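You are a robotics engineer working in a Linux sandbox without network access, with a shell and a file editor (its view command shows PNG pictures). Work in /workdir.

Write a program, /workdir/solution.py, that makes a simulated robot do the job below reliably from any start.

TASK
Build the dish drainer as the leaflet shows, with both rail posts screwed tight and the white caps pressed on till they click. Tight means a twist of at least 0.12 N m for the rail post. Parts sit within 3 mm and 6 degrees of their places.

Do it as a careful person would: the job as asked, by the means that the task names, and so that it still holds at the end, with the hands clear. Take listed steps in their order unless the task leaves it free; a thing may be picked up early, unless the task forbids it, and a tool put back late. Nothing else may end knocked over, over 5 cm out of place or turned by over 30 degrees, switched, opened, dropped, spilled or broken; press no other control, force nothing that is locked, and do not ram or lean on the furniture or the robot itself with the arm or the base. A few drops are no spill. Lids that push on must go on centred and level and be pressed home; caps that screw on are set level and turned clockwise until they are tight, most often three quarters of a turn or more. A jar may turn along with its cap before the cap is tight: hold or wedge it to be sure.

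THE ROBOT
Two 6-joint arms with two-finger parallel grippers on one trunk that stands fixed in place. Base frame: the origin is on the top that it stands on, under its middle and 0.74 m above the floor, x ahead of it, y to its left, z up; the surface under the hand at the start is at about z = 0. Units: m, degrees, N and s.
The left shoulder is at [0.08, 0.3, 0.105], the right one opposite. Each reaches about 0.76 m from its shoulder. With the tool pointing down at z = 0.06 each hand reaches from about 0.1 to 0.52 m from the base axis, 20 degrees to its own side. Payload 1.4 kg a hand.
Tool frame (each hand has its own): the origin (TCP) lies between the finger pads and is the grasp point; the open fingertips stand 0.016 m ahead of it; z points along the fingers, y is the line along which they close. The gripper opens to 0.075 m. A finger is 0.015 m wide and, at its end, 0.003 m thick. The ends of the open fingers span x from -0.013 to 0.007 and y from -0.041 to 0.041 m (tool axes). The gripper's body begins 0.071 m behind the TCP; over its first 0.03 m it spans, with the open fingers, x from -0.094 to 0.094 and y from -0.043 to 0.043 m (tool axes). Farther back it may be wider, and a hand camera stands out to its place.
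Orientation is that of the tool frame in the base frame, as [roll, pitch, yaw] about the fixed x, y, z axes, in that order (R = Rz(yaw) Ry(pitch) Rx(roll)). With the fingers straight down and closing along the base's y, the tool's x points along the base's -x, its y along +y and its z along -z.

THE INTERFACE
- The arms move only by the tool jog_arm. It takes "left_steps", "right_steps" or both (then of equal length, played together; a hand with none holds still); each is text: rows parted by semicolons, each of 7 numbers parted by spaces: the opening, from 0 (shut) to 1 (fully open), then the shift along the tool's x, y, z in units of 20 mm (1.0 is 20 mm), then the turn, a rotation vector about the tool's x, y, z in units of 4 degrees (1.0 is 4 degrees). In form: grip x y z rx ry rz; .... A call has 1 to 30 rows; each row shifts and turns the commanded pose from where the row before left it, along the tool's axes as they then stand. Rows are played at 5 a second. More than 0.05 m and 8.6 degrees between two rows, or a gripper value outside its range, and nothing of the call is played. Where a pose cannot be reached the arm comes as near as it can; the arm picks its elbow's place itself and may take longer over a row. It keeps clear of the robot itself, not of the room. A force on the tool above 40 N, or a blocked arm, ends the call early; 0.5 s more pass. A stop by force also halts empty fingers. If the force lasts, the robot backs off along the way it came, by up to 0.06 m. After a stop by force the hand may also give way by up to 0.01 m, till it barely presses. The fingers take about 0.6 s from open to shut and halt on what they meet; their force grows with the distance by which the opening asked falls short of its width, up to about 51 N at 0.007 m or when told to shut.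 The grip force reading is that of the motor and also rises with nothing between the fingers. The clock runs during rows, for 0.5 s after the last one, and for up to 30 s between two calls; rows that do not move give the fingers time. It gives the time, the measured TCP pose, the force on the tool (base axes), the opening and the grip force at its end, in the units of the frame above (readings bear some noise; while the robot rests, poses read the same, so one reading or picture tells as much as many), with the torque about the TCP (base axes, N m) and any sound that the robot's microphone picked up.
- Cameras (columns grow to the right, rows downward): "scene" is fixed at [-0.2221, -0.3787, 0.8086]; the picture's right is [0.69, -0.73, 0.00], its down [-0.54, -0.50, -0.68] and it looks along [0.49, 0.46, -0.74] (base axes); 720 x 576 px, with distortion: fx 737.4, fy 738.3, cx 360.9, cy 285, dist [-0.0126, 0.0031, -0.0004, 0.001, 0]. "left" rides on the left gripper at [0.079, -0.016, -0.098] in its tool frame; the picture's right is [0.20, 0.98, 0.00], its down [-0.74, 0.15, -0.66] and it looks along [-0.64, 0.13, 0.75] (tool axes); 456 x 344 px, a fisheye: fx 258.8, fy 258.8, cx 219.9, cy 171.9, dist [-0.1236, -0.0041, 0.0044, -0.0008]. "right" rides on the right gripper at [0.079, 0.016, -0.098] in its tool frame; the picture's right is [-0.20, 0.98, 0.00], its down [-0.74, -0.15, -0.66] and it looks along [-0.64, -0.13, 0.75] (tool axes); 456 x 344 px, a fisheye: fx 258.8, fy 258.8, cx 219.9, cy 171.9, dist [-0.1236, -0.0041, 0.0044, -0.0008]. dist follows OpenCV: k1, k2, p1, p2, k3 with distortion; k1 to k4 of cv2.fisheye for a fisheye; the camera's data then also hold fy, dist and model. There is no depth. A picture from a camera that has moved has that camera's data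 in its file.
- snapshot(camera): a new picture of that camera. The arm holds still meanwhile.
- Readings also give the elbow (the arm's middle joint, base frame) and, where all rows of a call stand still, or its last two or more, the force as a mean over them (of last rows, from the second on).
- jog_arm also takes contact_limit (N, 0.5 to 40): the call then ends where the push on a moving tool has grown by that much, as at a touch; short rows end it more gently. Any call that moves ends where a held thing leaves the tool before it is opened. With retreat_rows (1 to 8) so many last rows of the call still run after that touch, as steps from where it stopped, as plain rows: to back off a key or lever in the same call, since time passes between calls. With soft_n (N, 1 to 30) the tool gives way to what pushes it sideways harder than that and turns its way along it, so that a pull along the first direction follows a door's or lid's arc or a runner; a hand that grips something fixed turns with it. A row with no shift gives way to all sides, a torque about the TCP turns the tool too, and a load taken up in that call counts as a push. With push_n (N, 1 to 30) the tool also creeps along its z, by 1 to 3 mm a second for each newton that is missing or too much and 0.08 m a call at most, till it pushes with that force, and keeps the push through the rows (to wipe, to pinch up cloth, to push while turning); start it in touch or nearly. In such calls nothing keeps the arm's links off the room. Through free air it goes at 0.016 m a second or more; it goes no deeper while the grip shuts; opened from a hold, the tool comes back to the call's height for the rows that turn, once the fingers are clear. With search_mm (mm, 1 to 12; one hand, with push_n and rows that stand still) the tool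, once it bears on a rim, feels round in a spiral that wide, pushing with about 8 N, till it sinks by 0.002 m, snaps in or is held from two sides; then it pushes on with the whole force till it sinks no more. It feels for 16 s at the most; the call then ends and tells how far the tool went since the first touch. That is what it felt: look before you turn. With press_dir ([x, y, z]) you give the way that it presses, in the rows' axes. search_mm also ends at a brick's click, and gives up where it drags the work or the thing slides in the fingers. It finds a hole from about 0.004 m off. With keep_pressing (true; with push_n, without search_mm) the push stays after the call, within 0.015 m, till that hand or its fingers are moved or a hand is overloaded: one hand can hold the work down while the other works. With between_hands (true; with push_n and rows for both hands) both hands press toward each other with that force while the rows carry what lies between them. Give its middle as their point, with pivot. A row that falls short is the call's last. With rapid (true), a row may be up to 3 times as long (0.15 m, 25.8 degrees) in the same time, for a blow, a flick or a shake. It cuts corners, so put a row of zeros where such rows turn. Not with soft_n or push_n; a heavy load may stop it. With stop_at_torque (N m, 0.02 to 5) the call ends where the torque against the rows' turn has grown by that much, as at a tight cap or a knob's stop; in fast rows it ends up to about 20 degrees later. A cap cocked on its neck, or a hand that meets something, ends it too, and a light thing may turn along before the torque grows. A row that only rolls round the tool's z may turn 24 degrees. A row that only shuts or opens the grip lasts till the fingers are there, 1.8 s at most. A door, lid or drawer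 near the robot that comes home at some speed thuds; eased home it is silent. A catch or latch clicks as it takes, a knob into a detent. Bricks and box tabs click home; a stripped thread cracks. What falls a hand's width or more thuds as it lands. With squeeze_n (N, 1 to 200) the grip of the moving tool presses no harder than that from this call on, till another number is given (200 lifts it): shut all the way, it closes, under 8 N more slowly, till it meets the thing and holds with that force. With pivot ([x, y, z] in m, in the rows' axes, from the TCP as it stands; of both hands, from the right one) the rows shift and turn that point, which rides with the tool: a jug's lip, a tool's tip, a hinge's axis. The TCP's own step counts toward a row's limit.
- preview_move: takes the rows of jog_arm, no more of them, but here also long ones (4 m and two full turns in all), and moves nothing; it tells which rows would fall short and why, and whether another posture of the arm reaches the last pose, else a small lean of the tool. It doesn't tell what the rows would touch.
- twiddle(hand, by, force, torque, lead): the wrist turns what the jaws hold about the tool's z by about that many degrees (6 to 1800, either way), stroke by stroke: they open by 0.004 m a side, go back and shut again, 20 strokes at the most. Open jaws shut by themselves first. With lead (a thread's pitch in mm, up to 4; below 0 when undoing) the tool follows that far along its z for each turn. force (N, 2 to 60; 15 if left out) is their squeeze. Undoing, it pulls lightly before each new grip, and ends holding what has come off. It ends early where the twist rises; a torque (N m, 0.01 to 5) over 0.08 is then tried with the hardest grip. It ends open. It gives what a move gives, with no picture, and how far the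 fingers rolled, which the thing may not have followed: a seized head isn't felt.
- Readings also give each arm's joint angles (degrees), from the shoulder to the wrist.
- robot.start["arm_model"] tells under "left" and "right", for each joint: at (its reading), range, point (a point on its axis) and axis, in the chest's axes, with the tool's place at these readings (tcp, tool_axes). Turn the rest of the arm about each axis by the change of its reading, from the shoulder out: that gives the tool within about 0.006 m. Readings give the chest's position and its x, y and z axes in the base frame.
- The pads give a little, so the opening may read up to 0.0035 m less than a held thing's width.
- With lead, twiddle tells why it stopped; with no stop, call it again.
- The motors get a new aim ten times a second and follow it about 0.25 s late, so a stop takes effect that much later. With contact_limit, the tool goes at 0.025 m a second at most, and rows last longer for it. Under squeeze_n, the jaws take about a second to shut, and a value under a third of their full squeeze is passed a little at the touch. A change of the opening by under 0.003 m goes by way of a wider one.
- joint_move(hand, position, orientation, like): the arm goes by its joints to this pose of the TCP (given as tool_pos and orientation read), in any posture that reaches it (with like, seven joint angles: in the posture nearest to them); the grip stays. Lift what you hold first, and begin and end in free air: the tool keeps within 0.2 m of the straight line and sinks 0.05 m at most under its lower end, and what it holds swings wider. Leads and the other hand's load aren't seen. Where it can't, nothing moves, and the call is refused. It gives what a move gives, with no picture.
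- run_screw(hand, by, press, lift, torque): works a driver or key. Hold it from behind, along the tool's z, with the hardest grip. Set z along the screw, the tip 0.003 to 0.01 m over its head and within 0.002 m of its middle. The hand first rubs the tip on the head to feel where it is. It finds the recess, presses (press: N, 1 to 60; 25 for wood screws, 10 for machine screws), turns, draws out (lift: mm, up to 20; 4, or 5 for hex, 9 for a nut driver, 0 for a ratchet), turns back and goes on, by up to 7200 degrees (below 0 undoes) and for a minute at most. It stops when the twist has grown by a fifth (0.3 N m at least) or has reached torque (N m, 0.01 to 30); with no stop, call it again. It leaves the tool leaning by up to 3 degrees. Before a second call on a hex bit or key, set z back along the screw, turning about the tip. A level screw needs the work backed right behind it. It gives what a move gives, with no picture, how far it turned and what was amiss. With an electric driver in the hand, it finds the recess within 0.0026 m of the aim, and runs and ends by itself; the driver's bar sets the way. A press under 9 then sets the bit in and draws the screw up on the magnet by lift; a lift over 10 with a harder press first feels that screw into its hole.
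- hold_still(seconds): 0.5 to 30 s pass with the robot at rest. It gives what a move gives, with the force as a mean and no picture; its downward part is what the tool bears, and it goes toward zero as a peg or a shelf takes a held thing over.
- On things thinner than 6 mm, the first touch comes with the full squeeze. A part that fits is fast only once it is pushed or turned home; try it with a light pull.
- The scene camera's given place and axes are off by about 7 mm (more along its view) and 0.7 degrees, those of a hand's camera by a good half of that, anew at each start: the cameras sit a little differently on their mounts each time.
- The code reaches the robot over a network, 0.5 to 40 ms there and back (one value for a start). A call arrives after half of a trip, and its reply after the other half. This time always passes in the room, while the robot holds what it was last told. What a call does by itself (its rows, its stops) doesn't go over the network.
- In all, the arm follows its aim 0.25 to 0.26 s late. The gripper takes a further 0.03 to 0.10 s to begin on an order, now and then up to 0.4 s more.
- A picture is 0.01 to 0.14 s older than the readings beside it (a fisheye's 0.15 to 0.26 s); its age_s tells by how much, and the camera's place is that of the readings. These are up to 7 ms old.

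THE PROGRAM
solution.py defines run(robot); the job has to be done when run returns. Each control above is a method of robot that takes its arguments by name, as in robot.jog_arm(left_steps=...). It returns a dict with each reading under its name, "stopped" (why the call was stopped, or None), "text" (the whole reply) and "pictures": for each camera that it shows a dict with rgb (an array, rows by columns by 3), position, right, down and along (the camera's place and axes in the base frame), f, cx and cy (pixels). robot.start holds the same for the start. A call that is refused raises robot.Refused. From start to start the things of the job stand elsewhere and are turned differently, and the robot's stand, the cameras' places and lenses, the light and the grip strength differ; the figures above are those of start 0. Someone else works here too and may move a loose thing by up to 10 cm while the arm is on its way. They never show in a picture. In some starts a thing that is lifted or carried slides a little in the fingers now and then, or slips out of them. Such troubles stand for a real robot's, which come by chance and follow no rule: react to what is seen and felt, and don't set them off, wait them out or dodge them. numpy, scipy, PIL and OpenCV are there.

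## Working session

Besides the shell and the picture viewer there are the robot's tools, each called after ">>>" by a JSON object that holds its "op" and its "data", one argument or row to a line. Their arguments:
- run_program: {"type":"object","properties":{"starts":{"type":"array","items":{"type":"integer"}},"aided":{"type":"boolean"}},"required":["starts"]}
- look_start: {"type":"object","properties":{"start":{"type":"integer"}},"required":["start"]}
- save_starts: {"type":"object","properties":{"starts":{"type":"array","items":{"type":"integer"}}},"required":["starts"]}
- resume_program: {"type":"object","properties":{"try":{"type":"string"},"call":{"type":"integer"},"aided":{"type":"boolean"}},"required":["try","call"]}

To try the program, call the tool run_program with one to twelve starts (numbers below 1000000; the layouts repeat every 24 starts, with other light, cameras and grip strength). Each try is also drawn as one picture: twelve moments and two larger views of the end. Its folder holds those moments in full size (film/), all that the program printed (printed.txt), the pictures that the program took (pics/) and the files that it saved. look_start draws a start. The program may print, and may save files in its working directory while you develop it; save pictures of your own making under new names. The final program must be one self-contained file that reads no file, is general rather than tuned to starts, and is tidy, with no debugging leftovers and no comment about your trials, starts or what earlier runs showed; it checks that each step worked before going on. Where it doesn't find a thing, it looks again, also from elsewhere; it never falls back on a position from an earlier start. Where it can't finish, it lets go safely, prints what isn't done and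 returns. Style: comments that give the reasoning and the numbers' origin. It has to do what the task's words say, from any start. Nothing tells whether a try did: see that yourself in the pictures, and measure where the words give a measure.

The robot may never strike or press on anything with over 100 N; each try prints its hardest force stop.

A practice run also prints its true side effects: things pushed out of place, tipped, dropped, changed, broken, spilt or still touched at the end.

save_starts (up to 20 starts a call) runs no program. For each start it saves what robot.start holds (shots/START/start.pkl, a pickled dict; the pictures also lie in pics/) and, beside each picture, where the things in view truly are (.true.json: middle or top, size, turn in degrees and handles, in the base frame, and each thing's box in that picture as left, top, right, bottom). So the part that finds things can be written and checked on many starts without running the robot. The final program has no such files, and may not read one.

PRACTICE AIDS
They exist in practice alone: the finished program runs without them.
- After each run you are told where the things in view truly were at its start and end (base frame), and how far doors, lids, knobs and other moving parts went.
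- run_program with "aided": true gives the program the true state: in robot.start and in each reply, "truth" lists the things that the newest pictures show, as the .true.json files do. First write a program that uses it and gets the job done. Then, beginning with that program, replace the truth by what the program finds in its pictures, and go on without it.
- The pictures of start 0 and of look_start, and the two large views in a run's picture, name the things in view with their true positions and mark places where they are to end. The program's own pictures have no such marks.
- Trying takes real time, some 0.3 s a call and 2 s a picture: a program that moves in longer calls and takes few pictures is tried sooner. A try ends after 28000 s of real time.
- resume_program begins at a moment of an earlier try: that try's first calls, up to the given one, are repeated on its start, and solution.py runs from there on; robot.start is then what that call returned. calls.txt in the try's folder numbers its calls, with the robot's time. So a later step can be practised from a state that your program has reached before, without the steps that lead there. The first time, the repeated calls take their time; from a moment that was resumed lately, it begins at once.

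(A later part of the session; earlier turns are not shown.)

```bash
cd /workdir && cat src/30_arm.py
```

```text
# ---------------------------------------------------------------- the arms
# Joints here: azimuth, shoulder, elbow, wrist pitch, side tilt (0 when straight), roll.

DOWN = pose(turn=np.diag([-1.0, 1.0, -1.0]))
MAX_OPENING = 75 * MM
LINK_RADIUS, LINK_BALLS = 45 * MM, 9
PARKED = np.array([0, -25, 75, 80, 0, 0]) * DEG     # the hand high over its own side of the table
# Each joint is a spring toward its aim (N m per radian). Friction holds it back by a fixed angle, and damping
# by a share of what it covers in a row. All three come from comparing aims with readings.
STIFFNESS = np.array([80, 80, 80, 10, 10, 10.0])
FRICTION = np.array([0.32, 0.8, 0.95, 0.7, 0.6, 0.5]) * DEG
LAG = np.array([0.3, 0.3, 0.3, 0.75, 0.75, 0.75])
# One finger's edges in mm (tool x, distance from its pad's face, tool z), fitted to hand camera pictures:
# down the sloping far side, round the tip, and up the outside of the straight near side.
FINGER = np.array([(-56.4, 2.6, -43.8), (-17.2, -0.1, -0.9), (-4.2, -0.2, 13.8), (5.2, 0.0, 14.2),
                   (7.0, 2.1, 14.7), (7.1, 7.1, -13.5), (7.1, 21.6, -48.5), (4.1, 25.8, -52.2)]) * MM
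FINGER_SAMPLES = (8, 5, 2, 1, 6, 8, 3)
# What makes the true hand differ from the one that is read, with the likely size of each: joint zeros,
# sag of four joints under gravity, link lengths, the foot's place and lean, the hand's place and lean.
ERROR_SPREAD = np.r_[np.array([1, 1.5, 1.5, 2.5, 2.5, 2.5]) * DEG, [1.0 * DEG] * 4, [2 * MM] * 3,
                     [6 * MM] * 3, [0.7 * DEG] * 2, [1 * MM] * 3, [0.25 * DEG] * 2]


def tool_pose(position, azimuth, pitch):
    """The hand pointing down, then pitched so that its fingers point toward the azimuth; the jaws stay level."""
    return pose(position) @ spin(2, azimuth) @ spin(1, -np.asarray(pitch)) @ DOWN


def finger_outline(opening):
    points, tangents, outward = [], [], []
    for side in (1, -1):
        corners = (FINGER + [0, opening / 2, 0]) * [1, side, 1]
        middle = np.array([-4 * MM, side * (opening / 2 + 4 * MM), -15 * MM])
        for a, b, count in zip(corners, corners[1:], FINGER_SAMPLES):
            points.append(np.linspace(a, b, count + 2)[1:-1])
            tangents.append(np.tile(unit(b - a), (count, 1)))
            outward.append(unit(points[-1] - middle))
    return np.concatenate(points), np.concatenate(tangents), np.concatenate(outward)


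def finger_balls():
    """Balls (x, distance from the pad's face, z, radius) that cover one finger, a wedge that thickens upward."""
    levels = [(13, -6, 2.5), (6, -11, 2.5), (-2, -18, 2.7), (-10, -25, 3.3), (-19, -33, 4.7), (-30, -44, 7),
              (-43, -56, 10), (-58, -94, 13)]
    return np.array([(x, r, z, r) for z, far, r in levels
                     for x in np.linspace(far + r, 7 - r, int((7 - far - 2 * r) / max(1.8 * r, 8.5)) + 2)]) * MM


FINGER_BALLS = finger_balls()
# The rest of the hand in mm, measured in pictures of it: body, motor, cable box and the camera's stalk.
HAND_BALLS = np.array([(x, y, -74, 17) for x in (-79, -55, -32, -8) for y in (-28, 0, 28)]
                      + [(-44, 0, z, 34) for z in (-110, -145, -180)] + [(-84, 0, -98, 18)]
                      + [(x, 0, -120, 12) for x in (0, 20, 40, 60)]) * MM


class Setback(Exception):
    """A step did not work out; the caller may look again and retry."""


class Arm:
    """One arm: its geometry, its calibration, and the calls that move it."""

    def __init__(self, robot, side):
        self.robot, self.side = robot, side
        model = robot.start["arm_model"][side]
        points = np.array(model["point"]) + robot.start["chest position"]
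        at, ranges = np.array(model["at"]) * DEG, np.array(model["range"]) * DEG
        self.foot = np.r_[points[0, :2], 0.0]
        self.shoulder = shift(norm((points[1] - points[0])[:2]), 0, points[1, 2])
        upper, fore = points[3] - points[1], points[4] - points[3]
        tilt_axis = np.array(model["axis"][5])
        wrist = points[5] + tilt_axis * (tilt_axis @ (points[4] - points[5]))
        self.lengths = np.array([norm(upper), norm(fore), norm(wrist - points[4])])
        self.elbow_bend = np.arccos(unit(fore)[2]) - at[1] - at[3]
        self.reach = pose(np.array(model["tool_axes"]) @ (model["tcp"] - wrist + robot.start["chest position"]))
        self.limits = np.array([np.sort(ranges[0] * model["axis"][0][2]), ranges[1], ranges[3], ranges[4],
                                ranges[5] - np.pi / 2, ranges[6]])
        # Rows are poses, so keep off the straight elbow and the sideways wrist, where poses leave joints open.
        self.limits[2, 0], self.limits[4] = 12 * DEG - self.elbow_bend, (-70 * DEG, 70 * DEG)
        self.error = np.zeros(len(ERROR_SPREAD))
        self.note(robot.start)
        self.mount = inverse(self.read) @ View(robot.start["pictures"][side]).pose
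        self.aim, self.opening = self.q.copy(), MAX_OPENING
        self.held, self.anchored = None, False

    def frames(self, q, longer=np.zeros(3)):
        """Poses of the shoulder, elbow, wrist pitch joint, wrist centre and tool."""
        q, (upper, fore, hand) = np.moveaxis(np.asarray(q), -1, 0), self.lengths + longer
        shoulder = pose(self.foot) @ spin(2, q[0]) @ self.shoulder @ spin(1, q[1])
        elbow = shoulder @ shift(z=upper) @ spin(1, q[2] + self.elbow_bend)
        knuckle = elbow @ shift(z=fore) @ spin(1, q[3] - self.elbow_bend - np.pi)
        wrist = knuckle @ shift(z=-hand)
        return shoulder, elbow, knuckle, wrist, wrist @ spin(0, q[4]) @ spin(2, q[5]) @ DOWN @ self.reach

    def solve(self, T):
        """The joints at which the tool reads T; not-a-number where that is out of reach."""
        W = T @ inverse(self.reach) @ DOWN
        centre = W[..., :3, 3] - self.foot
        azimuth = np.arctan2(centre[..., 1], centre[..., 0])
        R = spin(2, -azimuth) @ W
        lean = np.arctan2(R[..., 0, 2], R[..., 2, 2])
        tilt, roll = -np.arcsin(np.clip(R[..., 1, 2], -1, 1)), np.arctan2(R[..., 1, 0], R[..., 1, 1])
        upper, fore, hand = self.lengths
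        out = norm(centre[..., :2]) + hand * np.sin(lean) - self.shoulder[0, 3]
        up = centre[..., 2] + hand * np.cos(lean) - self.shoulder[2, 3]
        cosine = (out ** 2 + up ** 2 - upper ** 2 - fore ** 2) / (2 * upper * fore)
        bend = np.arccos(np.where(np.abs(cosine) < 1, cosine, np.nan))
        shoulder = np.arctan2(out, up) - np.arctan2(fore * np.sin(bend), upper + fore * np.cos(bend))
        elbow = bend - self.elbow_bend
        return np.stack([azimuth, shoulder, elbow, wrap(lean + np.pi - shoulder - elbow), tilt, roll], -1)

    def true_pose(self, q, error=None):
        """Where the tool really is when the joints read q."""
        e = self.error if error is None else error
        shoulder, elbow, knuckle, wrist, tool = self.frames(q)
        weight = apply(tool, np.array([-0.04, 0, -0.1]))
        sag = np.zeros(np.shape(q))
        for joint, frame, axis, span in ((1, shoulder, 1, 0.3), (2, elbow, 1, 0.3), (3, knuckle, 1, 0.1),
                                         (4, wrist, 0, 0.06)):
            lever = np.cross(weight - frame[..., :3, 3], -EZ)
            sag[..., joint] = e[5 + joint] * (lever * frame[..., :3, axis]).sum(-1) / span
        stand = pose(self.foot) @ nudge(np.r_[e[13:18], 0]) @ pose(-self.foot)
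        return stand @ self.frames(q + e[:6] + sag, e[10:13])[-1] @ nudge(np.r_[e[18:23], 0])

    def joints_for(self, T):
        """The joint readings that put the tool really at T."""
        wanted = T
        for _ in range(4):
            q = self.solve(wanted)
            wanted = wanted @ inverse(self.true_pose(q)) @ T
        return self.solve(wanted)

    def room(self, q):
        """The angle left to the nearest joint limit; very negative out of reach."""
        return np.nan_to_num(np.minimum(q - self.limits[:, 0], self.limits[:, 1] - q).min(-1), nan=-9.0)

    def balls(self, q, opening):
        """Centres and radii of balls that cover the arm; those of the links come first."""
        shoulder, elbow, knuckle, wrist, _ = self.frames(q + self.error[:6])
        fingers = FINGER_BALLS + [0, opening / 2, 0, 0]
        camera = np.r_[apply(self.mount, -0.017 * EZ), 0.024]
        hand = np.r_[[camera], HAND_BALLS, fingers, fingers * [1, -1, 1, 1]]
        links = [apply(shoulder, np.outer([0.2], EZ)), apply(elbow, np.outer(np.linspace(0, self.lengths[1], 6), EZ)),
                 apply(wrist, np.outer([0.04, 0.075], EX))]
        return (np.concatenate(links + [apply(self.true_pose(q), hand[:, :3])], -2),
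                np.r_[[LINK_RADIUS] * 7, 0.036, 0.036, hand[:, 3]])

    def rates(self, q, point=np.zeros(3)):
        """How a point that rides with the tool shifts (three rows) and turns (three rows) with each joint."""
        T = self.frames(q + 1e-5 * np.eye(7, 6, -1))[-1]
        places = apply(T, point)
        return np.r_[(places[1:] - places[0]).T, turn_of(T[1:] @ inverse(T[0])).T] / 1e-5

    @property
    def pose(self):
        return self.true_pose(self.q)

    def note(self, reply):
        turn = Rotation.from_euler("xyz", reply[self.side + "_orientation"], degrees=True).as_matrix()
        self.read = pose(reply[self.side + "_tool_pos"], turn)
        self.q = self.solve(self.read)
        self.width = reply[self.side + "_gripper_width"]
        self.force = np.array(reply[self.side + "_ft_force"])
        self.reply = reply
        return reply

    def rows(self, path, opening=None):
        """The jog rows that lead the aim through these joint angles, one row for each unless it is too long."""
        if opening is not None:
            self.opening = opening
        rows = []
        for q in path:
            step = inverse(self.frames(self.aim)[-1]) @ self.frames(q)[-1]
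            count = int(max(norm(step[:3, 3]) / 0.04, norm(turn_of(step)) / (8 * DEG))) + 1
            T = self.frames(np.linspace(self.aim, q, count + 1))[-1]
            for step in inverse(T[:-1]) @ T[1:]:
                numbers = np.r_[self.opening / MAX_OPENING, step[:3, 3] / 0.02, turn_of(step) / (4 * DEG)]
                rows.append(" ".join(f"{n:.5f}" for n in numbers))
            self.aim = np.array(q)
        return rows

    def jog(self, rows, **options):
        for first in range(0, len(rows), 30):
            steps = {self.side + "_steps": ";".join(rows[first:first + 30])}
            if self.note(self.robot.jog_arm(**steps, **options))["stopped"]:
                break
        return self.reply

    def aims(self, path):
        """The aims that make the joints themselves follow the path: ahead of it by their friction and lag."""
        last, ahead, aims = self.q, np.clip(self.aim - self.q, -1.5 * FRICTION, 1.5 * FRICTION), []
        for q, following in zip(path, np.r_[path[1:], path[-1:]]):
            moves = np.abs(q - last) > 0.12 * DEG
            ahead, last = np.where(moves, np.sign(q - last) * FRICTION, ahead), np.where(moves, q, last)
            aims.append(q + ahead + LAG * (following - q))
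        return aims

    def move(self, aims, opening=None, still=0, **options):
        """Plays aims and some rows of rest. After a stop the aim is no longer known."""
        if self.room(np.array(aims)).min() < -1 * DEG:
            raise Setback(f"the {self.side} hand cannot reach there")
        reply = self.jog(self.rows(list(aims) + [aims[-1]] * still, opening), **options)
        if reply["stopped"] or "out of reach" in reply["text"]:
            self.aim, self.anchored = self.q.copy(), False
            raise Setback(f"the {self.side} arm was held up ({reply['stopped'] or 'out of reach'})")
        return reply

    def line(self, T, step=0.02, **options):
        """Goes straight to a true tool pose, by so much in a row."""
        start = self.pose
        way = np.r_[apply(inverse(start), T[:3, 3]), turn_of(inverse(start) @ T)]
        count = int(max(norm(way[:3]) / step, norm(way[3:]) / (5 * DEG))) + 1
        path = self.joints_for(np.array([start @ nudge(way * (k + 1) / count) for k in range(count)]))
        return self.move(self.aims(path), **options)

    def anchor(self, q):
        """Goes to joint angles by an absolute move; rows are relative, so only this makes the aim known."""
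        T = self.frames(q)[-1]
        angles = Rotation.from_matrix(T[:3, :3]).as_euler("xyz", degrees=True)
        self.note(self.robot.joint_move(hand=self.side, position=T[:3, 3].tolist(), orientation=angles.tolist()))
        self.aim, self.anchored = np.array(q), True

    def view(self, picture, width):
        """A picture of this hand's camera with the calibrated pose, and with the gripper blanked out."""
        view = View(picture)
        view.arm, view.q, view.pose = self, self.q, self.mount
        for side in (1, -1):
            rim = (np.r_[FINGER, [(0.007, 0.028, -0.075), (-0.08, 0, -0.075)]] + [0, width / 2, 0]) * [1, side, 1]
            pad = np.array([(0.007, 0, 0.014), (0.007, 0, -0.075)]) + [0, side * width / 2, 0]
            for corners in (rim, np.r_[pad, rim[[8, 7, 6, 5, 4]]], np.r_[pad, rim[[9, 0, 1, 2]]]):
                edge = np.linspace(corners, np.roll(corners, -1, 0), 6, axis=1).reshape(-1, 3)
                polygon = [np.round(view.project(edge)).astype(np.int32)]
                cv2.polylines(cv2.fillPoly(view.open, polygon, 0), polygon, True, 0, 5)
        body = view.project(np.linspace((0.007, -0.075, -0.059), (0.007, 0.075, -0.059), 20))
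        cv2.fillPoly(view.open, [np.r_[body, body[[-1, 0]] + [0, 400]].astype(np.int32)], 0)
        view.pose = self.pose @ self.mount
        return view

    def look(self):
        return self.view(self.robot.snapshot(camera=self.side)["pictures"][self.side], self.width)

    def find_mount(self, picture):
        """Finds how the camera really sits on the hand, from where the fingers show in its picture."""
        view = View(picture)
        view.pose = inverse(self.read) @ view.pose
        dark = -np.log(view.smooth.max(2) + 10)
        points, tangents, outward = finger_outline(self.width)

        def moved(x):
            return pose(view.eye) @ nudge(x) @ pose(-view.eye)

        shifts = grid(*[np.arange(-12, 12.1, 1.2) * MM] * 3)
        start = shifts[contrast(view, (points, tangents, outward), shifts, dark).argmax()]
        x, _, hits = fit_edges(view, lambda x: (apply(moved(x), points), tangents, outward),
                               [4 * MM] * 3 + [0.25 * DEG] * 3, dark, (3, 2, 1.5), np.r_[start, 0, 0, 0])
        if hits.mean() > 0.7:
            self.mount = inverse(moved(x)) @ view.pose
        return hits.mean() > 0.7
```

```bash
cd /workdir && cat src/40_base.py src/50_parts.py
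```

```text
# ---------------------------------------------------------------- the base board
# Its frame: origin under its middle, x along it toward the cup's end, y toward the posts' side.

BOARD = np.array([320, 170, 28]) * MM
BACK_ROW, FRONT_ROW, GLASS_HOLES, POST_HOLES = range(0, 5), range(5, 10), range(10, 13), range(13, 15)
HOLES = np.array([(-135 + 40 * i, 15, 28) for i in range(5)] + [(-135 + 40 * i, -55, 28) for i in range(5)]
                 + [(65, 15, 28), (65, -60, 28), (130, -60, 28), (-135, 69, 28), (65, 69, 28)]) * MM
HOLE_RADIUS = 6.2 * MM
RECESS, RECESS_RADIUS = np.array([122, 30, 28]) * MM, 29 * MM


def join(*outlines):
    return tuple(np.concatenate(parts) for parts in zip(*outlines))


def placed(T, outline):
    return apply(T, outline[0]), outline[1] @ T[:3, :3].T, outline[2] @ T[:3, :3].T


def hole_outline(centre, radius, count=10):
    spokes = circle(1, count)
    return centre + radius * spokes, np.cross(EZ, spokes), -spokes


def line_outline(a, b, outward, spacing):
    count = max(int(norm(b - a) / spacing), 4)
    return np.linspace(a, b, count + 2)[1:-1], np.tile(unit(b - a), (count, 1)), np.tile(outward, (count, 1))


def top_outline(size, spacing):
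    corners = np.array([(1, 1, 2), (-1, 1, 2), (-1, -1, 2), (1, -1, 2), (1, 1, 2)]) * size / 2
    return join(*[line_outline(a, b, np.cross(unit(b - a), EZ), spacing) for a, b in zip(corners, corners[1:])])


def dark_spots(view):
    """Middles of the small dark blobs that have plain light wood all round them."""
    red = view.smooth[..., 0]
    around = cv2.morphologyEx(red, cv2.MORPH_CLOSE, cv2.getStructuringElement(cv2.MORPH_ELLIPSE, (27, 27)))
    count, labels, stats, _ = cv2.connectedComponentsWithStats((red < 0.65 * around).astype(np.uint8))
    spots = []
    for label in range(1, count):
        x, y, w, h, area = stats[label]
        if not 5 <= area <= 500 or area < 0.5 * w * h or min(x, y) < 4:
            continue
        window = np.s_[y - 4:y + h + 4, x - 4:x + w + 4]
        distance = cv2.distanceTransform((labels[window] != label).astype(np.uint8), cv2.DIST_L2, 3)
        ring = view.smooth[window][(distance > 2) & (distance <= 4)]
        colour = np.median(ring, 0)
        weight = np.clip((0.85 - red[window] / colour[0]) / 0.4, 0, 1) * (distance <= 2)
        if colour[0] > 1.4 * colour[2] and ring[:, 0].std() < 0.14 * colour[0] and weight.sum() > 2:
            rows, columns = np.indices(weight.shape)
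            spots.append(np.array([(weight * columns).sum(), (weight * rows).sum()]) / weight.sum() + [x - 4, y - 4])
    return np.reshape(spots, (-1, 2))


def match_holes(view):
    """The board's pose from its pattern of holes alone, wherever it lies, with the number of holes that agree."""
    spots = dark_spots(view)
    if len(spots) < 6:
        return None, 0
    seen, model = view.on_level(spots, BOARD[2]) @ [1, 1j, 0], HOLES @ [1, 1j, 0]
    # Every pair of spots laid on every pair of holes of about that distance gives a guess.
    (i, j), (a, b) = np.triu_indices(len(seen), 1), np.nonzero(1 - np.eye(len(model)))
    span = (seen[j] - seen[i])[:, None]
    turn = span / (model[b] - model[a])
    k, m = np.nonzero((np.abs(np.abs(turn) - 1) < 0.15) & (np.abs(span) > 0.06) & (np.abs(span) < 0.15))
    turn, origin = turn[k, m], seen[i[k]] - turn[k, m] * model[a[m]]
    gaps = np.abs((turn[:, None] * model + origin[:, None])[..., None] - seen)
    wood = view.smooth[..., 0] > 1.45 * view.smooth[..., 2]
    inner = top_outline(BOARD - [0.02, 0.02, 0], 0.02)[0]
    prior = np.diag(np.array([0.1, 0.1, 0.012, 3 * DEG, 3 * DEG, 1]) ** -2.0)
    best, tried = (0, None, 0), set()
    for guess in np.argsort(-np.exp(-(gaps.min(2) / 0.008) ** 2).sum(1))[:300]:
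        nearest, close = gaps[guess].argmin(1), gaps[guess].min(1) < 0.008
        key = tuple(np.where(close, nearest, -1))
        if key in tried or len(tried) >= 12:
            continue
        tried.add(key)
        T, x = flat_pose(origin[guess].real, origin[guess].imag, np.angle(turn[guess])), np.zeros(6)
        for gate in (6, 4, 2, 1.2, 1.2):
            miss, J = jacobian(lambda y: (view.project(apply(T @ nudge(y), HOLES)) - spots[nearest])[close].ravel(), x)
            x = x - np.linalg.solve(J.T @ J / EDGE_NOISE ** 2 + prior, J.T @ miss / EDGE_NOISE ** 2 + prior @ x)
            off = norm(view.project(apply(T @ nudge(x), HOLES))[:, None] - spots)
            nearest, close = off.argmin(1), off.min(1) < gate
        # The rows repeat every 40 mm; a guess that is one hole off has its margin off the wood.
        margin = view.project(apply(T @ nudge(x), inner))
        bare = (view.shows(margin) & (sample(wood.astype(float), margin) < 0.5)).sum()
        score = np.exp(-off.min(1) ** 2).sum() - 0.1 * x @ prior @ x - 0.1 * bare
        if score > best[0]:
            best = (score, T @ nudge(x), close.sum())
    return best[1:]


class Calibration:
    """A Kalman filter for both arms' errors and the board's place, fed with the board's pose in hand pictures."""

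    def __init__(self, arms, board):
        self.arms = arms
        self.state = np.r_[np.zeros(2 * len(ERROR_SPREAD)), board[:2, 3], yaw_of(board)]
        self.doubt = np.diag(np.r_[ERROR_SPREAD, ERROR_SPREAD, 0.1, 0.1, 0.5] ** 2)

    @property
    def board(self):
        return flat_pose(*self.state[-3:])

    def loosen(self, by):
        """Allows for the board having been pushed about this far since it was last seen."""
        self.doubt[-3:, -3:] += np.diag([by, by, by / 0.15]) ** 2

    def update(self, view, board, information):
        """Takes in one sighting; gives the board's pose in that view under the new calibration."""
        arm, n = view.arm, len(ERROR_SPREAD)
        index = np.r_[np.arange(n) + n * self.arms.index(arm), 2 * n + np.arange(3)]
        in_tool = arm.mount @ inverse(view.pose) @ board

        def miss(x):
            gap = inverse(arm.true_pose(view.q, x[:n]) @ nudge(x[-6:]) @ in_tool) @ flat_pose(*x[n:n + 3])
            return np.r_[gap[:3, 3], turn_of(gap)]

        # What the error model cannot explain is about half a millimetre and a tenth of a degree at the tool.
        unexplained = np.diag([0.5 * MM] * 3 + [0.12 * DEG] * 3) ** 2
        sighting = np.linalg.inv(information + np.diag(np.array([0.03] * 3 + [0.2] * 3) ** -2.0))
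        state = self.state
        for attempt in range(3):
            value, J = jacobian(miss, np.r_[state[index], np.zeros(6)])
            H = np.zeros((6, len(state)))
            H[:, index] = J[:, :-6]
            value = value + H @ (self.state - state)
            noise = sighting + J[:, -6:] @ unexplained @ J[:, -6:].T
            self.surprise = value @ np.linalg.solve(H @ self.doubt @ H.T + noise, value)
            if attempt == 1 and self.surprise > 30:
                self.loosen(0.05)
            gain = self.doubt @ H.T @ np.linalg.inv(H @ self.doubt @ H.T + noise)
            state = self.state - gain @ value
        self.state, self.doubt = state, self.doubt - gain @ H @ self.doubt
        for k, each in enumerate(self.arms):
            each.error = state[k * n:(k + 1) * n]
        view.pose = arm.true_pose(view.q) @ arm.mount
        return arm.true_pose(view.q) @ in_tool


def fit_board(view, guess, empty=range(13), usable=None, reaches=(4, 2.5, 1.5)):
    shape = join(top_outline(BOARD, 0.012), *[hole_outline(HOLES[k], HOLE_RADIUS) for k in empty])
    likeness = np.log(np.maximum(view.smooth[..., 0] - view.smooth[..., 2], 0) + 15)
    x, information, hits = fit_edges(view, lambda x: placed(guess @ nudge(x), shape),
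                                     [0.01, 0.01, 0.005, 1.5 * DEG, 1.5 * DEG, 3 * DEG], likeness, reaches, usable=usable)
    return guess @ nudge(x), information, hits


# ---------------------------------------------------------------- things

class Solid:
    """A box, or with no width a cylinder, round a thing's z axis; sizes in mm."""

    def __init__(self, low, high, length, width=None):
        self.round = width is None
        self.half = np.array([length, width or length, high - low]) * MM / 2
        self.middle = (low + high) * MM / 2 * EZ

    def distance(self, points):
        p = points - self.middle
        d = np.stack([norm(p[..., :2]), np.abs(p[..., 2])], -1) - self.half[1:] if self.round else np.abs(p) - self.half
        return norm(np.maximum(d, 0)) + np.minimum(d.max(-1), 0)

    def entry(self, eye, rays, swell):
        """How far each ray runs till it meets the solid, made larger all round by swell."""
        eye, half, rays = eye - self.middle, self.half + swell, rays + 1e-9
        a, b = (-half - eye) / rays, (half - eye) / rays
        near, far = np.minimum(a, b).max(-1), np.maximum(a, b).min(-1)
        if self.round:
            square, mixed = (rays[..., :2] ** 2).sum(-1), rays[..., :2] @ eye[:2]
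            root = np.sqrt(np.maximum(mixed ** 2 - square * (eye[:2] @ eye[:2] - half[0] ** 2), 0))
            near, far = np.maximum(near, (-mixed - root) / square), np.minimum(far, (root - mixed) / square)
        return np.where((near < far) & (near > 0), near, np.inf)

    def rim(self, spacing):
        if self.round:
            return circle(self.half[0], max(int(2 * np.pi * self.half[0] / spacing), 5))
        corners = np.array([(1, 1, 0), (-1, 1, 0), (-1, -1, 0), (1, -1, 0), (1, 1, 0)]) * self.half
        return np.concatenate([np.linspace(a, b, int(norm(b - a) / spacing) + 1, endpoint=False)
                               for a, b in zip(corners, corners[1:])])

    def skin(self, spacing):
        levels = np.linspace(-1, 1, int(2 * self.half[2] / spacing) + 2) * self.half[2]
        return np.concatenate([self.rim(spacing) + self.middle + z * EZ for z in levels])

    def outline(self, eye):
        """The silhouette as the eye sees it: points, tangents, and directions that lead off the solid."""
        eye, parts = eye - self.middle, []
        spacing = np.clip(self.half.max() / 8, 4 * MM, 12 * MM)
        if self.round:
            radius, tall = self.half[1], self.half[2] * EZ
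            toward, half = np.arctan2(eye[1], eye[0]), np.arccos(min(radius / norm(eye[:2]), 1))
            for spoke in spin(2, toward + np.array([half, -half]))[:, :3, 0]:
                parts.append(line_outline(radius * spoke - tall, radius * spoke + tall, spoke, spacing))
            for way in (-1, 1):
                face_shows = way * eye[2] > tall[2]
                arc = np.linspace(half, 2 * np.pi - half, 11) if face_shows else np.linspace(-half, half, 11)
                spokes = spin(2, toward + arc[1:-1])[:, :3, 0]
                parts.append((radius * spokes + way * tall, np.cross(EZ, spokes), spokes + way * EZ))
        else:
            faces = np.r_[np.eye(3), -np.eye(3)]
            facing = faces @ eye > np.abs(faces) @ self.half
            for a in faces[facing]:
                for b in faces[~facing & (faces @ a == 0)]:
                    along = np.cross(a, b)
                    parts.append(line_outline((a + b - along) * self.half, (a + b + along) * self.half, a + b, spacing))
        return placed(pose(self.middle), join(*parts))


class Kind:
    """A shape, with its origin in the middle of the face that it rests on, and its colour.

    Things whose sides look as grey as the table have a ring (height, radius) on top that stands out.
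    """

    def __init__(self, name, colour, *solids, ring=None):
        self.name, self.colour, self.solids, self.ring = name, colour, solids, ring
        self.round, self.half, self.middle = solids[0].round, solids[0].half, solids[0].middle
        self.low = min(s.middle[2] - s.half[2] for s in solids)
        self.high = max(s.middle[2] + s.half[2] for s in solids)

    def skin(self, spacing=13 * MM):
        return np.concatenate([s.skin(spacing) for s in self.solids])

    def outline(self, T, eye, whole=True):
        eye = apply(inverse(T), eye)
        points, tangents, outward = join(*[s.outline(eye) for s in self.solids])
        # An edge counts only where the thing's other solids are neither in front of it nor behind it.
        bare = np.all([np.isinf(s.entry(eye, unit(points - eye), -0.5 * MM)) for s in self.solids], 0)
        outline = points[bare], tangents[bare], outward[bare]
        if self.ring and unit(eye)[2] > 0.3:
            (z, radius), spokes = np.array(self.ring) * MM, circle(1, 32)
            sides = (outline[0][:, 2] < z - MM) & whole
            outline = join([part[sides] for part in outline], (radius * spokes + z * EZ, np.cross(EZ, spokes), spokes))
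        if self is RAIL and whole and eye[2] > self.high:
            outline = join(outline, *[hole_outline(np.array([x, 0, self.high]), 5.75 * MM, 12) for x in (-0.1, 0.1)])
        return placed(T, outline)


# Sizes measured in calibrated close-up pictures. A post is a body, a spigot on top and a stud below.
BASE = Kind("base", "wood", Solid(0, 28, 320, 170))
POST = Kind("rail post", "wood", Solid(0, 115, 22), Solid(115, 135, 10), Solid(-13, 0, 8))
RAIL = Kind("cloth rail", "dark wood", Solid(0, 16, 236, 24))
CUP = Kind("cutlery cup", "steel", Solid(0, 100, 56), ring=(100, 25.5))
PLATE_PEG = Kind("plate peg", "wood", Solid(0, 95, 12))
GLASS_PEG = Kind("glass peg", "dark wood", Solid(0, 135, 12))
CAP = Kind("cap", "white", Solid(0, 18, 21), Solid(18, 21, 13), ring=(18, 10.5))
LONG_HOLDER = Kind("holder of the plate pegs", "green", Solid(0, 22, 220, 89))
SHORT_HOLDER = Kind("holder of the posts", "green", Solid(0, 22, 140, 89))
LEAFLET = Kind("leaflet", "white", Solid(0, 297, 2, 420))
LEAFLET_LEAN = 28 * DEG
PEG_DEPTH, CUP_DEPTH, CAP_DEPTH = 18 * MM, 14 * MM, 14 * MM
FIRST_TURN = 45 * DEG
# What comes in each holder, and where its origin is.
SLOTS = {LONG_HOLDER: [(PLATE_PEG, (x, y, 6)) for x in (-90, -45, 0, 45, 90) for y in (-27, 27)],
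         SHORT_HOLDER: [(GLASS_PEG, (x, 25, 6)) for x in (-50, 0, 50)] + [(POST, (x, -25, 22)) for x in (-35, 35)]}


class Thing:
    """A thing in the room; it rides with its parent, which may be another thing or an arm."""

    def __init__(self, kind, place, parent=None):
        self.kind, self.fitted = kind, False
        self.put(place, parent)

    def put(self, place, parent=None):
        self.parent, self.local = parent, place if parent is None else inverse(parent.pose) @ place

    @property
    def pose(self):
        return self.local if self.parent is None else self.parent.pose @ self.local

    @property
    def middle(self):
        return apply(self.pose, self.kind.middle)


def obstacle(place, *sizes):
    return Thing(Kind("obstacle", None, Solid(*sizes)), place)


def limbs(arm):
    """An arm as three plain obstacles: upper arm, forearm and hand."""
    shoulder, elbow, _, _, tool = arm.frames(arm.q)
    return [obstacle(shoulder, 0, 300, 95), obstacle(elbow @ shift(x=-0.02), -30, 290, 120),
            obstacle(tool, -215, 16, 220, 110)]
```

```bash
cd /workdir && cat src/60_world.py src/70_find.py
```

```text
# ---------------------------------------------------------------- the room, and ways through it

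# Friction and lag leave a travelling hand up to about a centimetre off its path.
CLEARANCE = 18 * MM
FAR = 40 * MM
# About how far the hand's outer parts go when a joint turns by a radian.
JOINT_SWEEP = np.array([0.35, 0.35, 0.3, 0.22, 0.18, 0.1])


def sweep(a, b):
    return norm((a - b) * JOINT_SWEEP)


def wall(y):
    return obstacle(shift(y=y + 0.5), 0, 2000, 3000, 1000)


class World:
    """All that is known to be in the room, and how to move the arms among it."""

    def __init__(self, robot):
        self.arms = [Arm(robot, side) for side in ("left", "right")]
        self.random = np.random.default_rng(0)
        self.table = obstacle(pose(), -100, 0, 3000, 3000)
        # The robot's own fixed parts: a mast that leans back between the arms, and each arm's foot and plate.
        self.things = [self.table, obstacle(pose(), 0, 120, 110), obstacle(shift(z=0.1) @ spin(1, -27 * DEG), 0, 700, 80)]
        for arm in self.arms:
            self.things += [obstacle(pose(arm.foot), 0, 150, 125), obstacle(pose(arm.foot), 0, 6, 74, 204)]
        # Space that the arms keep out of until they have looked: all that is lower than the tallest part,
        # the far side where the leaflet stands, and all to the left of where the left arm starts.
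        self.unseen = [obstacle(pose(), 0, 165, 3000, 3000), wall(0.39),
                       obstacle(shift(x=0.39) @ spin(1, LEAFLET_LEAN) @ shift(x=0.2), 0, 300, 400, 3000)]

    def of(self, *kinds):
        return [thing for thing in self.things if thing.kind in kinds]

    def add(self, thing):
        self.things.append(thing)
        return thing

    def other(self, arm):
        return self.arms[1 - self.arms.index(arm)]

    def distances(self, points, things, within):
        """The distance from each point to the nearest of these things, or about `within` if that is less."""
        flat = points.reshape(-1, 3)
        x, y, z = np.ascontiguousarray(flat.T)
        least, most, nearest = flat.min(0), flat.max(0), np.full(len(flat), within)
        for thing in things:
            T = thing.pose
            for solid in thing.kind.solids:
                middle, half = apply(T, solid.middle), np.abs(T[:3, :3]) @ solid.half + within
                if (middle - half < most).all() and (middle + half > least).all():
                    near = np.flatnonzero((np.abs(z - middle[2]) < half[2]) & (np.abs(y - middle[1]) < half[1]))
                    near = near[np.abs(x[near] - middle[0]) < half[0]]
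                    nearest[near] = np.minimum(nearest[near], solid.distance((flat[near] - T[:3, 3]) @ T[:3, :3]))
        return nearest.reshape(points.shape[:-1])

    def around(self, arm, ignore=()):
        things = [thing for thing in self.things if thing is not arm.held and thing not in ignore]
        return things + self.unseen + limbs(self.other(arm))

    def gaps(self, arm, q, opening, ignore=()):
        """The free space round each of the arm's balls, for each row of joint angles."""
        centres, radii = arm.balls(q, opening)
        gaps = self.distances(centres, self.around(arm, ignore), LINK_RADIUS + FAR) - radii
        own = apply(inverse(arm.frames(q)[0]), centres[:, LINK_BALLS:])
        own[..., 2] -= np.clip(own[..., 2], 0, arm.lengths[0])
        gaps[:, LINK_BALLS:] = np.minimum(gaps[:, LINK_BALLS:], norm(own) - LINK_RADIUS - radii[LINK_BALLS:])
        return np.minimum(gaps, FAR)

    def clearance(self, arm, q):
        """The least free space round the arm and what it holds."""
        gaps = self.gaps(arm, q, max(arm.width, arm.opening)).min(1)
        if arm.held:
            skin = apply(arm.true_pose(q) @ arm.held.local, arm.held.kind.skin())
            gaps = np.minimum(gaps, self.distances(skin, self.around(arm), FAR).min(1))
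        return gaps

    def depths(self, eye, rays, things, swell=0.0):
        """How far each ray runs till it meets one of these things."""
        depths = np.full(rays.shape[:-1], np.inf)
        for thing in things:
            T = thing.pose
            for solid in thing.kind.solids:
                depths = np.minimum(depths, solid.entry((eye - T[:3, 3]) @ T[:3, :3], rays @ T[:3, :3], swell))
        return depths

    def route(self, arm, goal):
        """Joint angles for each row of a free way to the goal.

        The shortest way over random stopovers, most of them higher up, is checked leg by leg;
        a blocked leg is struck out and the search repeated.
        """
        ends = np.array([arm.q, goal])
        tight = self.clearance(arm, ends)
        if tight[1] < 0:
            raise Setback(f"there is no room for the {arm.side} hand")

        def surplus(q, wanted):
            # The ends may be in tight places; from there the demand grows gradually.
            gaps = self.clearance(arm, q)
            return gaps, gaps - np.minimum((tight - 2 * MM + 0.15 * sweep(q[:, None], ends)).min(1), wanted)

        for count, wanted in ((0, CLEARANCE), (60, CLEARANCE), (300, CLEARANCE / 2)):
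            share = np.clip(self.random.uniform(-0.4, 1.4, (count, 1)), 0, 1)
            size = self.random.uniform(0.15, 1, (count, 1)) * (1 + count / 300)
            stray = size * DEG * self.random.normal([0, -22, 0, 0, 0, 0], [6, 8, 14, 14, 10, 10], (count, 6))
            nodes = np.clip(ends[0] + share * (ends[1] - ends[0]) + stray, *(arm.limits + [4 * DEG, -4 * DEG]).T)
            nodes = np.r_[ends, nodes[surplus(nodes, wanted + 5 * MM)[1] > 0] if count else nodes]
            lengths, legs = sweep(nodes[:, None], nodes) + 0.04, {}
            for _ in range(1 + count):
                before, chain = dijkstra(lengths, indices=1, return_predecessors=True)[1], [0]
                while before[chain[-1]] >= 0:
                    chain.append(before[chain[-1]])
                if len(chain) == 1:
                    break
                for i, j in zip(chain, chain[1:]):
                    if (i, j) not in legs:
                        q = np.linspace(nodes[i], nodes[j], int(sweep(nodes[i], nodes[j]) / 0.012) + 3)
                        gaps, spare = surplus(q, wanted)
                        if spare.min() < 0:
                            lengths[i, j] = lengths[j, i] = 0
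                            break
                        legs[i, j] = q, gaps
                else:
                    return self.paced(arm, *join(*[legs[leg] for leg in zip(chain, chain[1:])]))
        raise Setback(f"there is no free way for the {arm.side} hand")

    @staticmethod
    def paced(arm, q, gaps):
        """Cuts a way into rows that stay under jog_arm's limits, and are shorter where there is little room."""
        T = arm.frames(q)[-1]
        steps = inverse(T[:-1]) @ T[1:]
        rows = np.max([norm(steps[:, :3, 3]) / 0.036, norm(turn_of(steps)) / (7 * DEG),
                       np.abs(np.diff(q, axis=0)).max(1) / (9 * DEG)], 0)
        clock = np.r_[0, np.cumsum(rows / np.clip(0.3 + gaps[1:] / FAR, 0.3, 1))]
        times = np.linspace(0, clock[-1], int(clock[-1]) + 2)[1:]
        return np.stack([np.interp(times, clock, angles) for angles in q.T], -1)

    def go(self, arm, goal, opening=None, still=1):
        """Brings an arm to the goal; the other one first withdraws."""
        other = self.other(arm)
        if sweep(other.q, PARKED) > 0.05:
            self.drive(other, PARKED, None, 0)
        self.drive(arm, goal, opening, still)

    def drive(self, arm, goal, opening, still):
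        if not arm.anchored:
            arm.anchor(np.clip(arm.q, *arm.limits.T))
        if opening is not None:
            arm.opening = opening
        arm.move(arm.aims(self.route(arm, goal)), still=still)


# ---------------------------------------------------------------- looking

LOOK_OPENING = 30 * MM
# The part of the table that the hands can work on, and the grain of maps of it.
WORK_AREA, CELL = np.array([(-0.15, 0.63), (-0.45, 0.63)]), 2.5 * MM
# How far a thing may be from where it is expected: shifts, then turns, in base axes.
UPRIGHT = np.array([10 * MM, 10 * MM, 0.3 * MM, 0.2 * DEG, 0.2 * DEG, 5 * DEG])
FALLEN = np.array([10 * MM, 10 * MM, 6 * MM, 8 * DEG, 8 * DEG, 8 * DEG])


def ramp(values, low, high):
    return np.clip((values - low) / (high - low), 0, 1)


class Eyes:
    """Chooses where to look from, keeps the pictures, and finds things in them."""

    def __init__(self, world, pictures):
        self.world, self.views, self.calibration = world, [], None
        self.stances, self.windows, self.grey = {}, {}, {}
        for arm in world.arms:
            q = world.random.uniform([-110, -45, 35, -10, -55, -105], [110, 60, 150, 82, 55, 105], (40000, 6)) * DEG
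            q = q[(arm.frames(q)[-1] @ arm.mount)[:, 2, 2] < -0.45]
            centres, radii = arm.balls(q, LOOK_OPENING)
            self.stances[arm] = q[(world.distances(centres, world.unseen, 0.1) - radii).min(1) > CLEARANCE + 5 * MM]
            self.windows[arm] = arm.view(pictures[arm.side], LOOK_OPENING)

    def look(self, arm):
        view = arm.look()
        view.limbs = limbs(self.world.other(arm)) + limbs(arm)[:2]
        self.views.append(view)
        return view

    def prospect(self, arm, q, points):
        """How well (0 to 1) each point shows from these joints. What stands in the way counts for a single stance."""
        camera, window = arm.true_pose(q) @ arm.mount, self.windows[arm]
        local, eye = apply(inverse(camera), points), camera[..., :3, 3]
        # From 0.25 m straight above, a pixel is about a millimetre, which is enough for any part.
        sharpness = 0.25 ** 2 * (eye[..., 2:] - points[:, 2]) / norm(local) ** 3
        quality = np.sqrt(np.clip(sharpness, 0, 1)) * window.shows(window.lens(local))
        if q.ndim == 1:
            things = self.world.things + limbs(self.world.other(arm))
            quality *= self.world.depths(eye, unit(points - eye), things) > norm(local) - 0.025
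        return quality

    def tour(self, arms, points, count, known=()):
        """Takes the pictures that add most to the known ones about the points, from stances unlike recent ones."""
        need, chosen, offers = np.ones(len(points)), {arm: [] for arm in arms}, {}
        for view in known:
            need *= 1 - 0.65 * self.prospect(view.arm, view.q, points)
        for arm in arms:
            q = self.stances[arm]
            q = q[self.world.gaps(arm, q, LOOK_OPENING).min(1) > CLEARANCE + 5 * MM]
            offers[arm] = q, self.prospect(arm, q, points)
        for _ in range(count):
            ranked = []
            for arm, (q, quality) in offers.items():
                earlier = np.array([PARKED] + chosen[arm] + [view.q for view in self.views[-20:] if view.arm is arm])
                novelty = np.minimum(sweep(q[:, None], earlier).min(1) / 0.18, 1)
                for k in np.argsort(-novelty * (quality @ need))[:12]:
                    shown = self.prospect(arm, q[k], points)
                    ranked.append((novelty[k] * shown @ need, arm, q[k], shown))
            _, arm, q, shown = max(ranked, key=lambda offer: offer[0])
            chosen[arm].append(q)
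            need *= 1 - 0.65 * shown
        views = []
        for arm, stances in chosen.items():
            while stances:
                self.world.go(arm, stances.pop(sweep(np.array(stances), arm.q).argmin()), LOOK_OPENING, still=2)
                views.append(self.look(arm))
        return views

    def calibrate(self, views):
        """Learns the arms' errors and the base's place from those pictures that show its pattern of holes."""
        sightings = [(view, *match_holes(view)) for view in views]
        sightings = sorted([(view, inverse(view.pose) @ T, T, count) for view, T, count in sightings if count >= 7],
                           key=lambda sighting: -sighting[3])

        def agreeing(place):
            return [s for s in sightings if norm(apply(s[2], HOLES) - apply(place, HOLES)).max() < 0.08]

        if not sightings:
            return 0
        sightings = max((agreeing(s[2]) for s in sightings), key=len)
        if self.calibration is None:
            self.calibration = Calibration(self.world.arms, sightings[0][2])
        for view, relative, _, _ in sightings:
            self.calibration.update(view, *fit_board(view, view.pose @ relative)[:2])
        for view in self.views:
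            view.pose = view.arm.true_pose(view.q) @ view.arm.mount
        return len(sightings)

    def balance(self):
        """Takes each camera's colour of the grey table, which fills most of the space near the robot."""
        points = grid(np.arange(0, 0.25, 0.01), np.arange(-0.2, 0.2, 0.01), [0.0])
        for arm in self.world.arms:
            spots = [(view, view.project(points)) for view in self.views if view.arm is arm]
            self.grey[arm] = np.median(np.concatenate([sample(v.smooth, at)[v.shows(at)] for v, at in spots]), 0)

    def likeness(self, view, colour):
        """How much each pixel has a colour, from 0 to 1.

        Logarithms of ratios to the table's grey do not change with the light: red over blue is about 0.5 on
        both woods, 0.13 on paper and 0.05 on the caps; green over red is 0.2 on the holders.
        """
        red, green, blue = cv2.split(np.log((view.smooth + 4) / (self.grey[view.arm] + 4)).astype(np.float32))
        patch = np.ones((5, 5))
        if colour in ("wood", "dark wood"):
            return ramp(red - blue, 0.12, 0.45)
        if colour == "green":
            return ramp(green - red, 0.03, 0.16) * ramp(green - blue, 0.02, 0.08)
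        if colour == "white":
            return ramp(blue, -0.4, 0.8)
        if colour == "steel":
            return ramp(cv2.morphologyEx(green, cv2.MORPH_TOPHAT, patch), 0.05, 0.4) * ramp(red - blue, 0.35, 0.2)
        busy = ramp(cv2.morphologyEx(green, cv2.MORPH_GRADIENT, patch), 0.12, 0.25)
        other = np.maximum(busy, ramp(green, -0.8, -1.1)) * ramp(np.abs(red - green), 0.15, 0.08)
        return cv2.morphologyEx(other, cv2.MORPH_CLOSE, np.ones((13, 13)))

    def in_sight(self, view, points, ignore=(), swell=1.5 * MM):
        things = [thing for thing in self.world.things if thing is not self.world.table and thing not in ignore]
        depths = self.world.depths(view.eye, unit(points - view.eye), things + view.limbs, swell)
        return view.shows(view.project(points)) & (depths > norm(points - view.eye))

    def top_view(self, views, colour, z):
        """A map of the work area at height z: how much the pictures agree on the colour there."""
        xs, ys = [np.arange(low, high, 4 * CELL) + 1.5 * CELL for low, high in WORK_AREA]
        points, total, weights = grid(xs, ys, [z]), 0, 0.05

        def fine(values):
            return cv2.resize(values.reshape(len(xs), len(ys), -1).astype(np.float32), None, fx=4, fy=4)

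        for view in views:
            rays, pixels = points - view.eye, view.project(points)
            weight = np.clip(0.25 ** 2 * -rays[:, 2] / norm(rays) ** 3, 0, 1) * view.shows(pixels)
            weight[weight > 0] *= self.in_sight(view, points[weight > 0], swell=4 * MM)
            total = total + fine(weight) * cv2.remap(self.likeness(view, colour), fine(pixels), None, cv2.INTER_LINEAR)
            weights = weights + fine(weight)
        return total / weights

    def guesses(self, kind, rest, views, count):
        """The likeliest poses of a thing that rests so: its cross-section is slid and turned over the top view."""
        middle = apply(rest, kind.middle)[2]
        picture = self.top_view(views, kind.colour, middle + 0.97 * kind.half[2] * abs(rest[2, 2]))
        cells = int(norm(kind.half) / CELL) + 5
        section = grid(*[np.arange(-cells, cells + 1) * CELL] * 2, [middle])
        yaws = np.arange(0, 1 if kind.round and abs(rest[2, 2]) > 0.9 else 180, 4) * DEG
        scores = []
        for yaw in yaws:
            distance = kind.solids[0].distance(apply(inverse(spin(2, yaw) @ rest), section)).reshape(2 * cells + 1, -1)
            if kind is CUP:
                distance = np.abs(distance + MM) - 3 * MM
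            inside, band = distance < 0, (distance > 2 * MM) & (distance < 10 * MM)
            kernel = inside / inside.sum() - band / band.sum()
            scores.append(cv2.filter2D(picture, -1, kernel, borderType=cv2.BORDER_REPLICATE))
        best, turns, found = np.max(scores, 0), np.argmax(scores, 0), []
        for _ in range(count):
            i, j = np.unravel_index(best.argmax(), best.shape)
            found.append((best[i, j], flat_pose(*(WORK_AREA[:, 0] + np.array([i, j]) * CELL), yaws[turns[i, j]]) @ rest))
            cv2.circle(best, (int(j), int(i)), int(max(kind.half.max(), 0.018) / CELL), -1.0, -1)
        return found

    def fit(self, thing, views, search, spread=UPRIGHT, plain=False):
        """The thing's pose by its outline in these pictures, searched so far round its expected place.

        Also gives the share of the outline in sight that edges confirm. With plain, edges of any colour count.
        """
        T, kind, plain, jobs = thing.pose, thing.kind, plain or thing.kind is CUP, []
        for view in views:
            outline = kind.outline(T, view.eye, plain)
            usable = self.in_sight(view, outline[0], [thing])
            if usable.mean() > 0.25:
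                jobs.append((view, [part[usable] for part in outline], None if plain else self.likeness(view, kind.colour)))
        if not jobs:
            return T, 0.0
        steps = np.linspace(-search, search, 2 * min(int(search / (1.2 * MM)), 15) + 1)
        shifts = grid(steps, steps, [0.0])
        scores = sum(contrast(view, outline, shifts, likeness) for view, outline, likeness in jobs)
        start = pose(shifts[(scores * (1 - 0.15 * norm(shifts) / search)).argmax()])
        pivot = pose(T[:3, 3] if abs(T[2, 2]) > 0.8 else thing.middle)

        def moved(x):
            return start @ pivot @ nudge(x) @ inverse(pivot)

        # Each picture's own pose is good to a millimetre or two, which limits its say.
        doubt = np.diag([1.5 * MM] * 3 + [0.5 * DEG] * 3) ** 2
        weights, total, confirmed = 0, 0, 0
        for view, outline, likeness in jobs:
            x, information, hits = fit_edges(view, lambda y: placed(moved(y), outline), spread, likeness)
            weight = np.linalg.inv(np.linalg.inv(information + np.diag(spread ** -2)) + doubt) * (hits.sum() + 0.01) ** 2
            weights, total, confirmed = weights + weight, total + weight @ x, confirmed + hits.sum()
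        return moved(np.linalg.solve(weights, total)) @ T, confirmed / (3 + sum(len(job[1][0]) for job in jobs))
```

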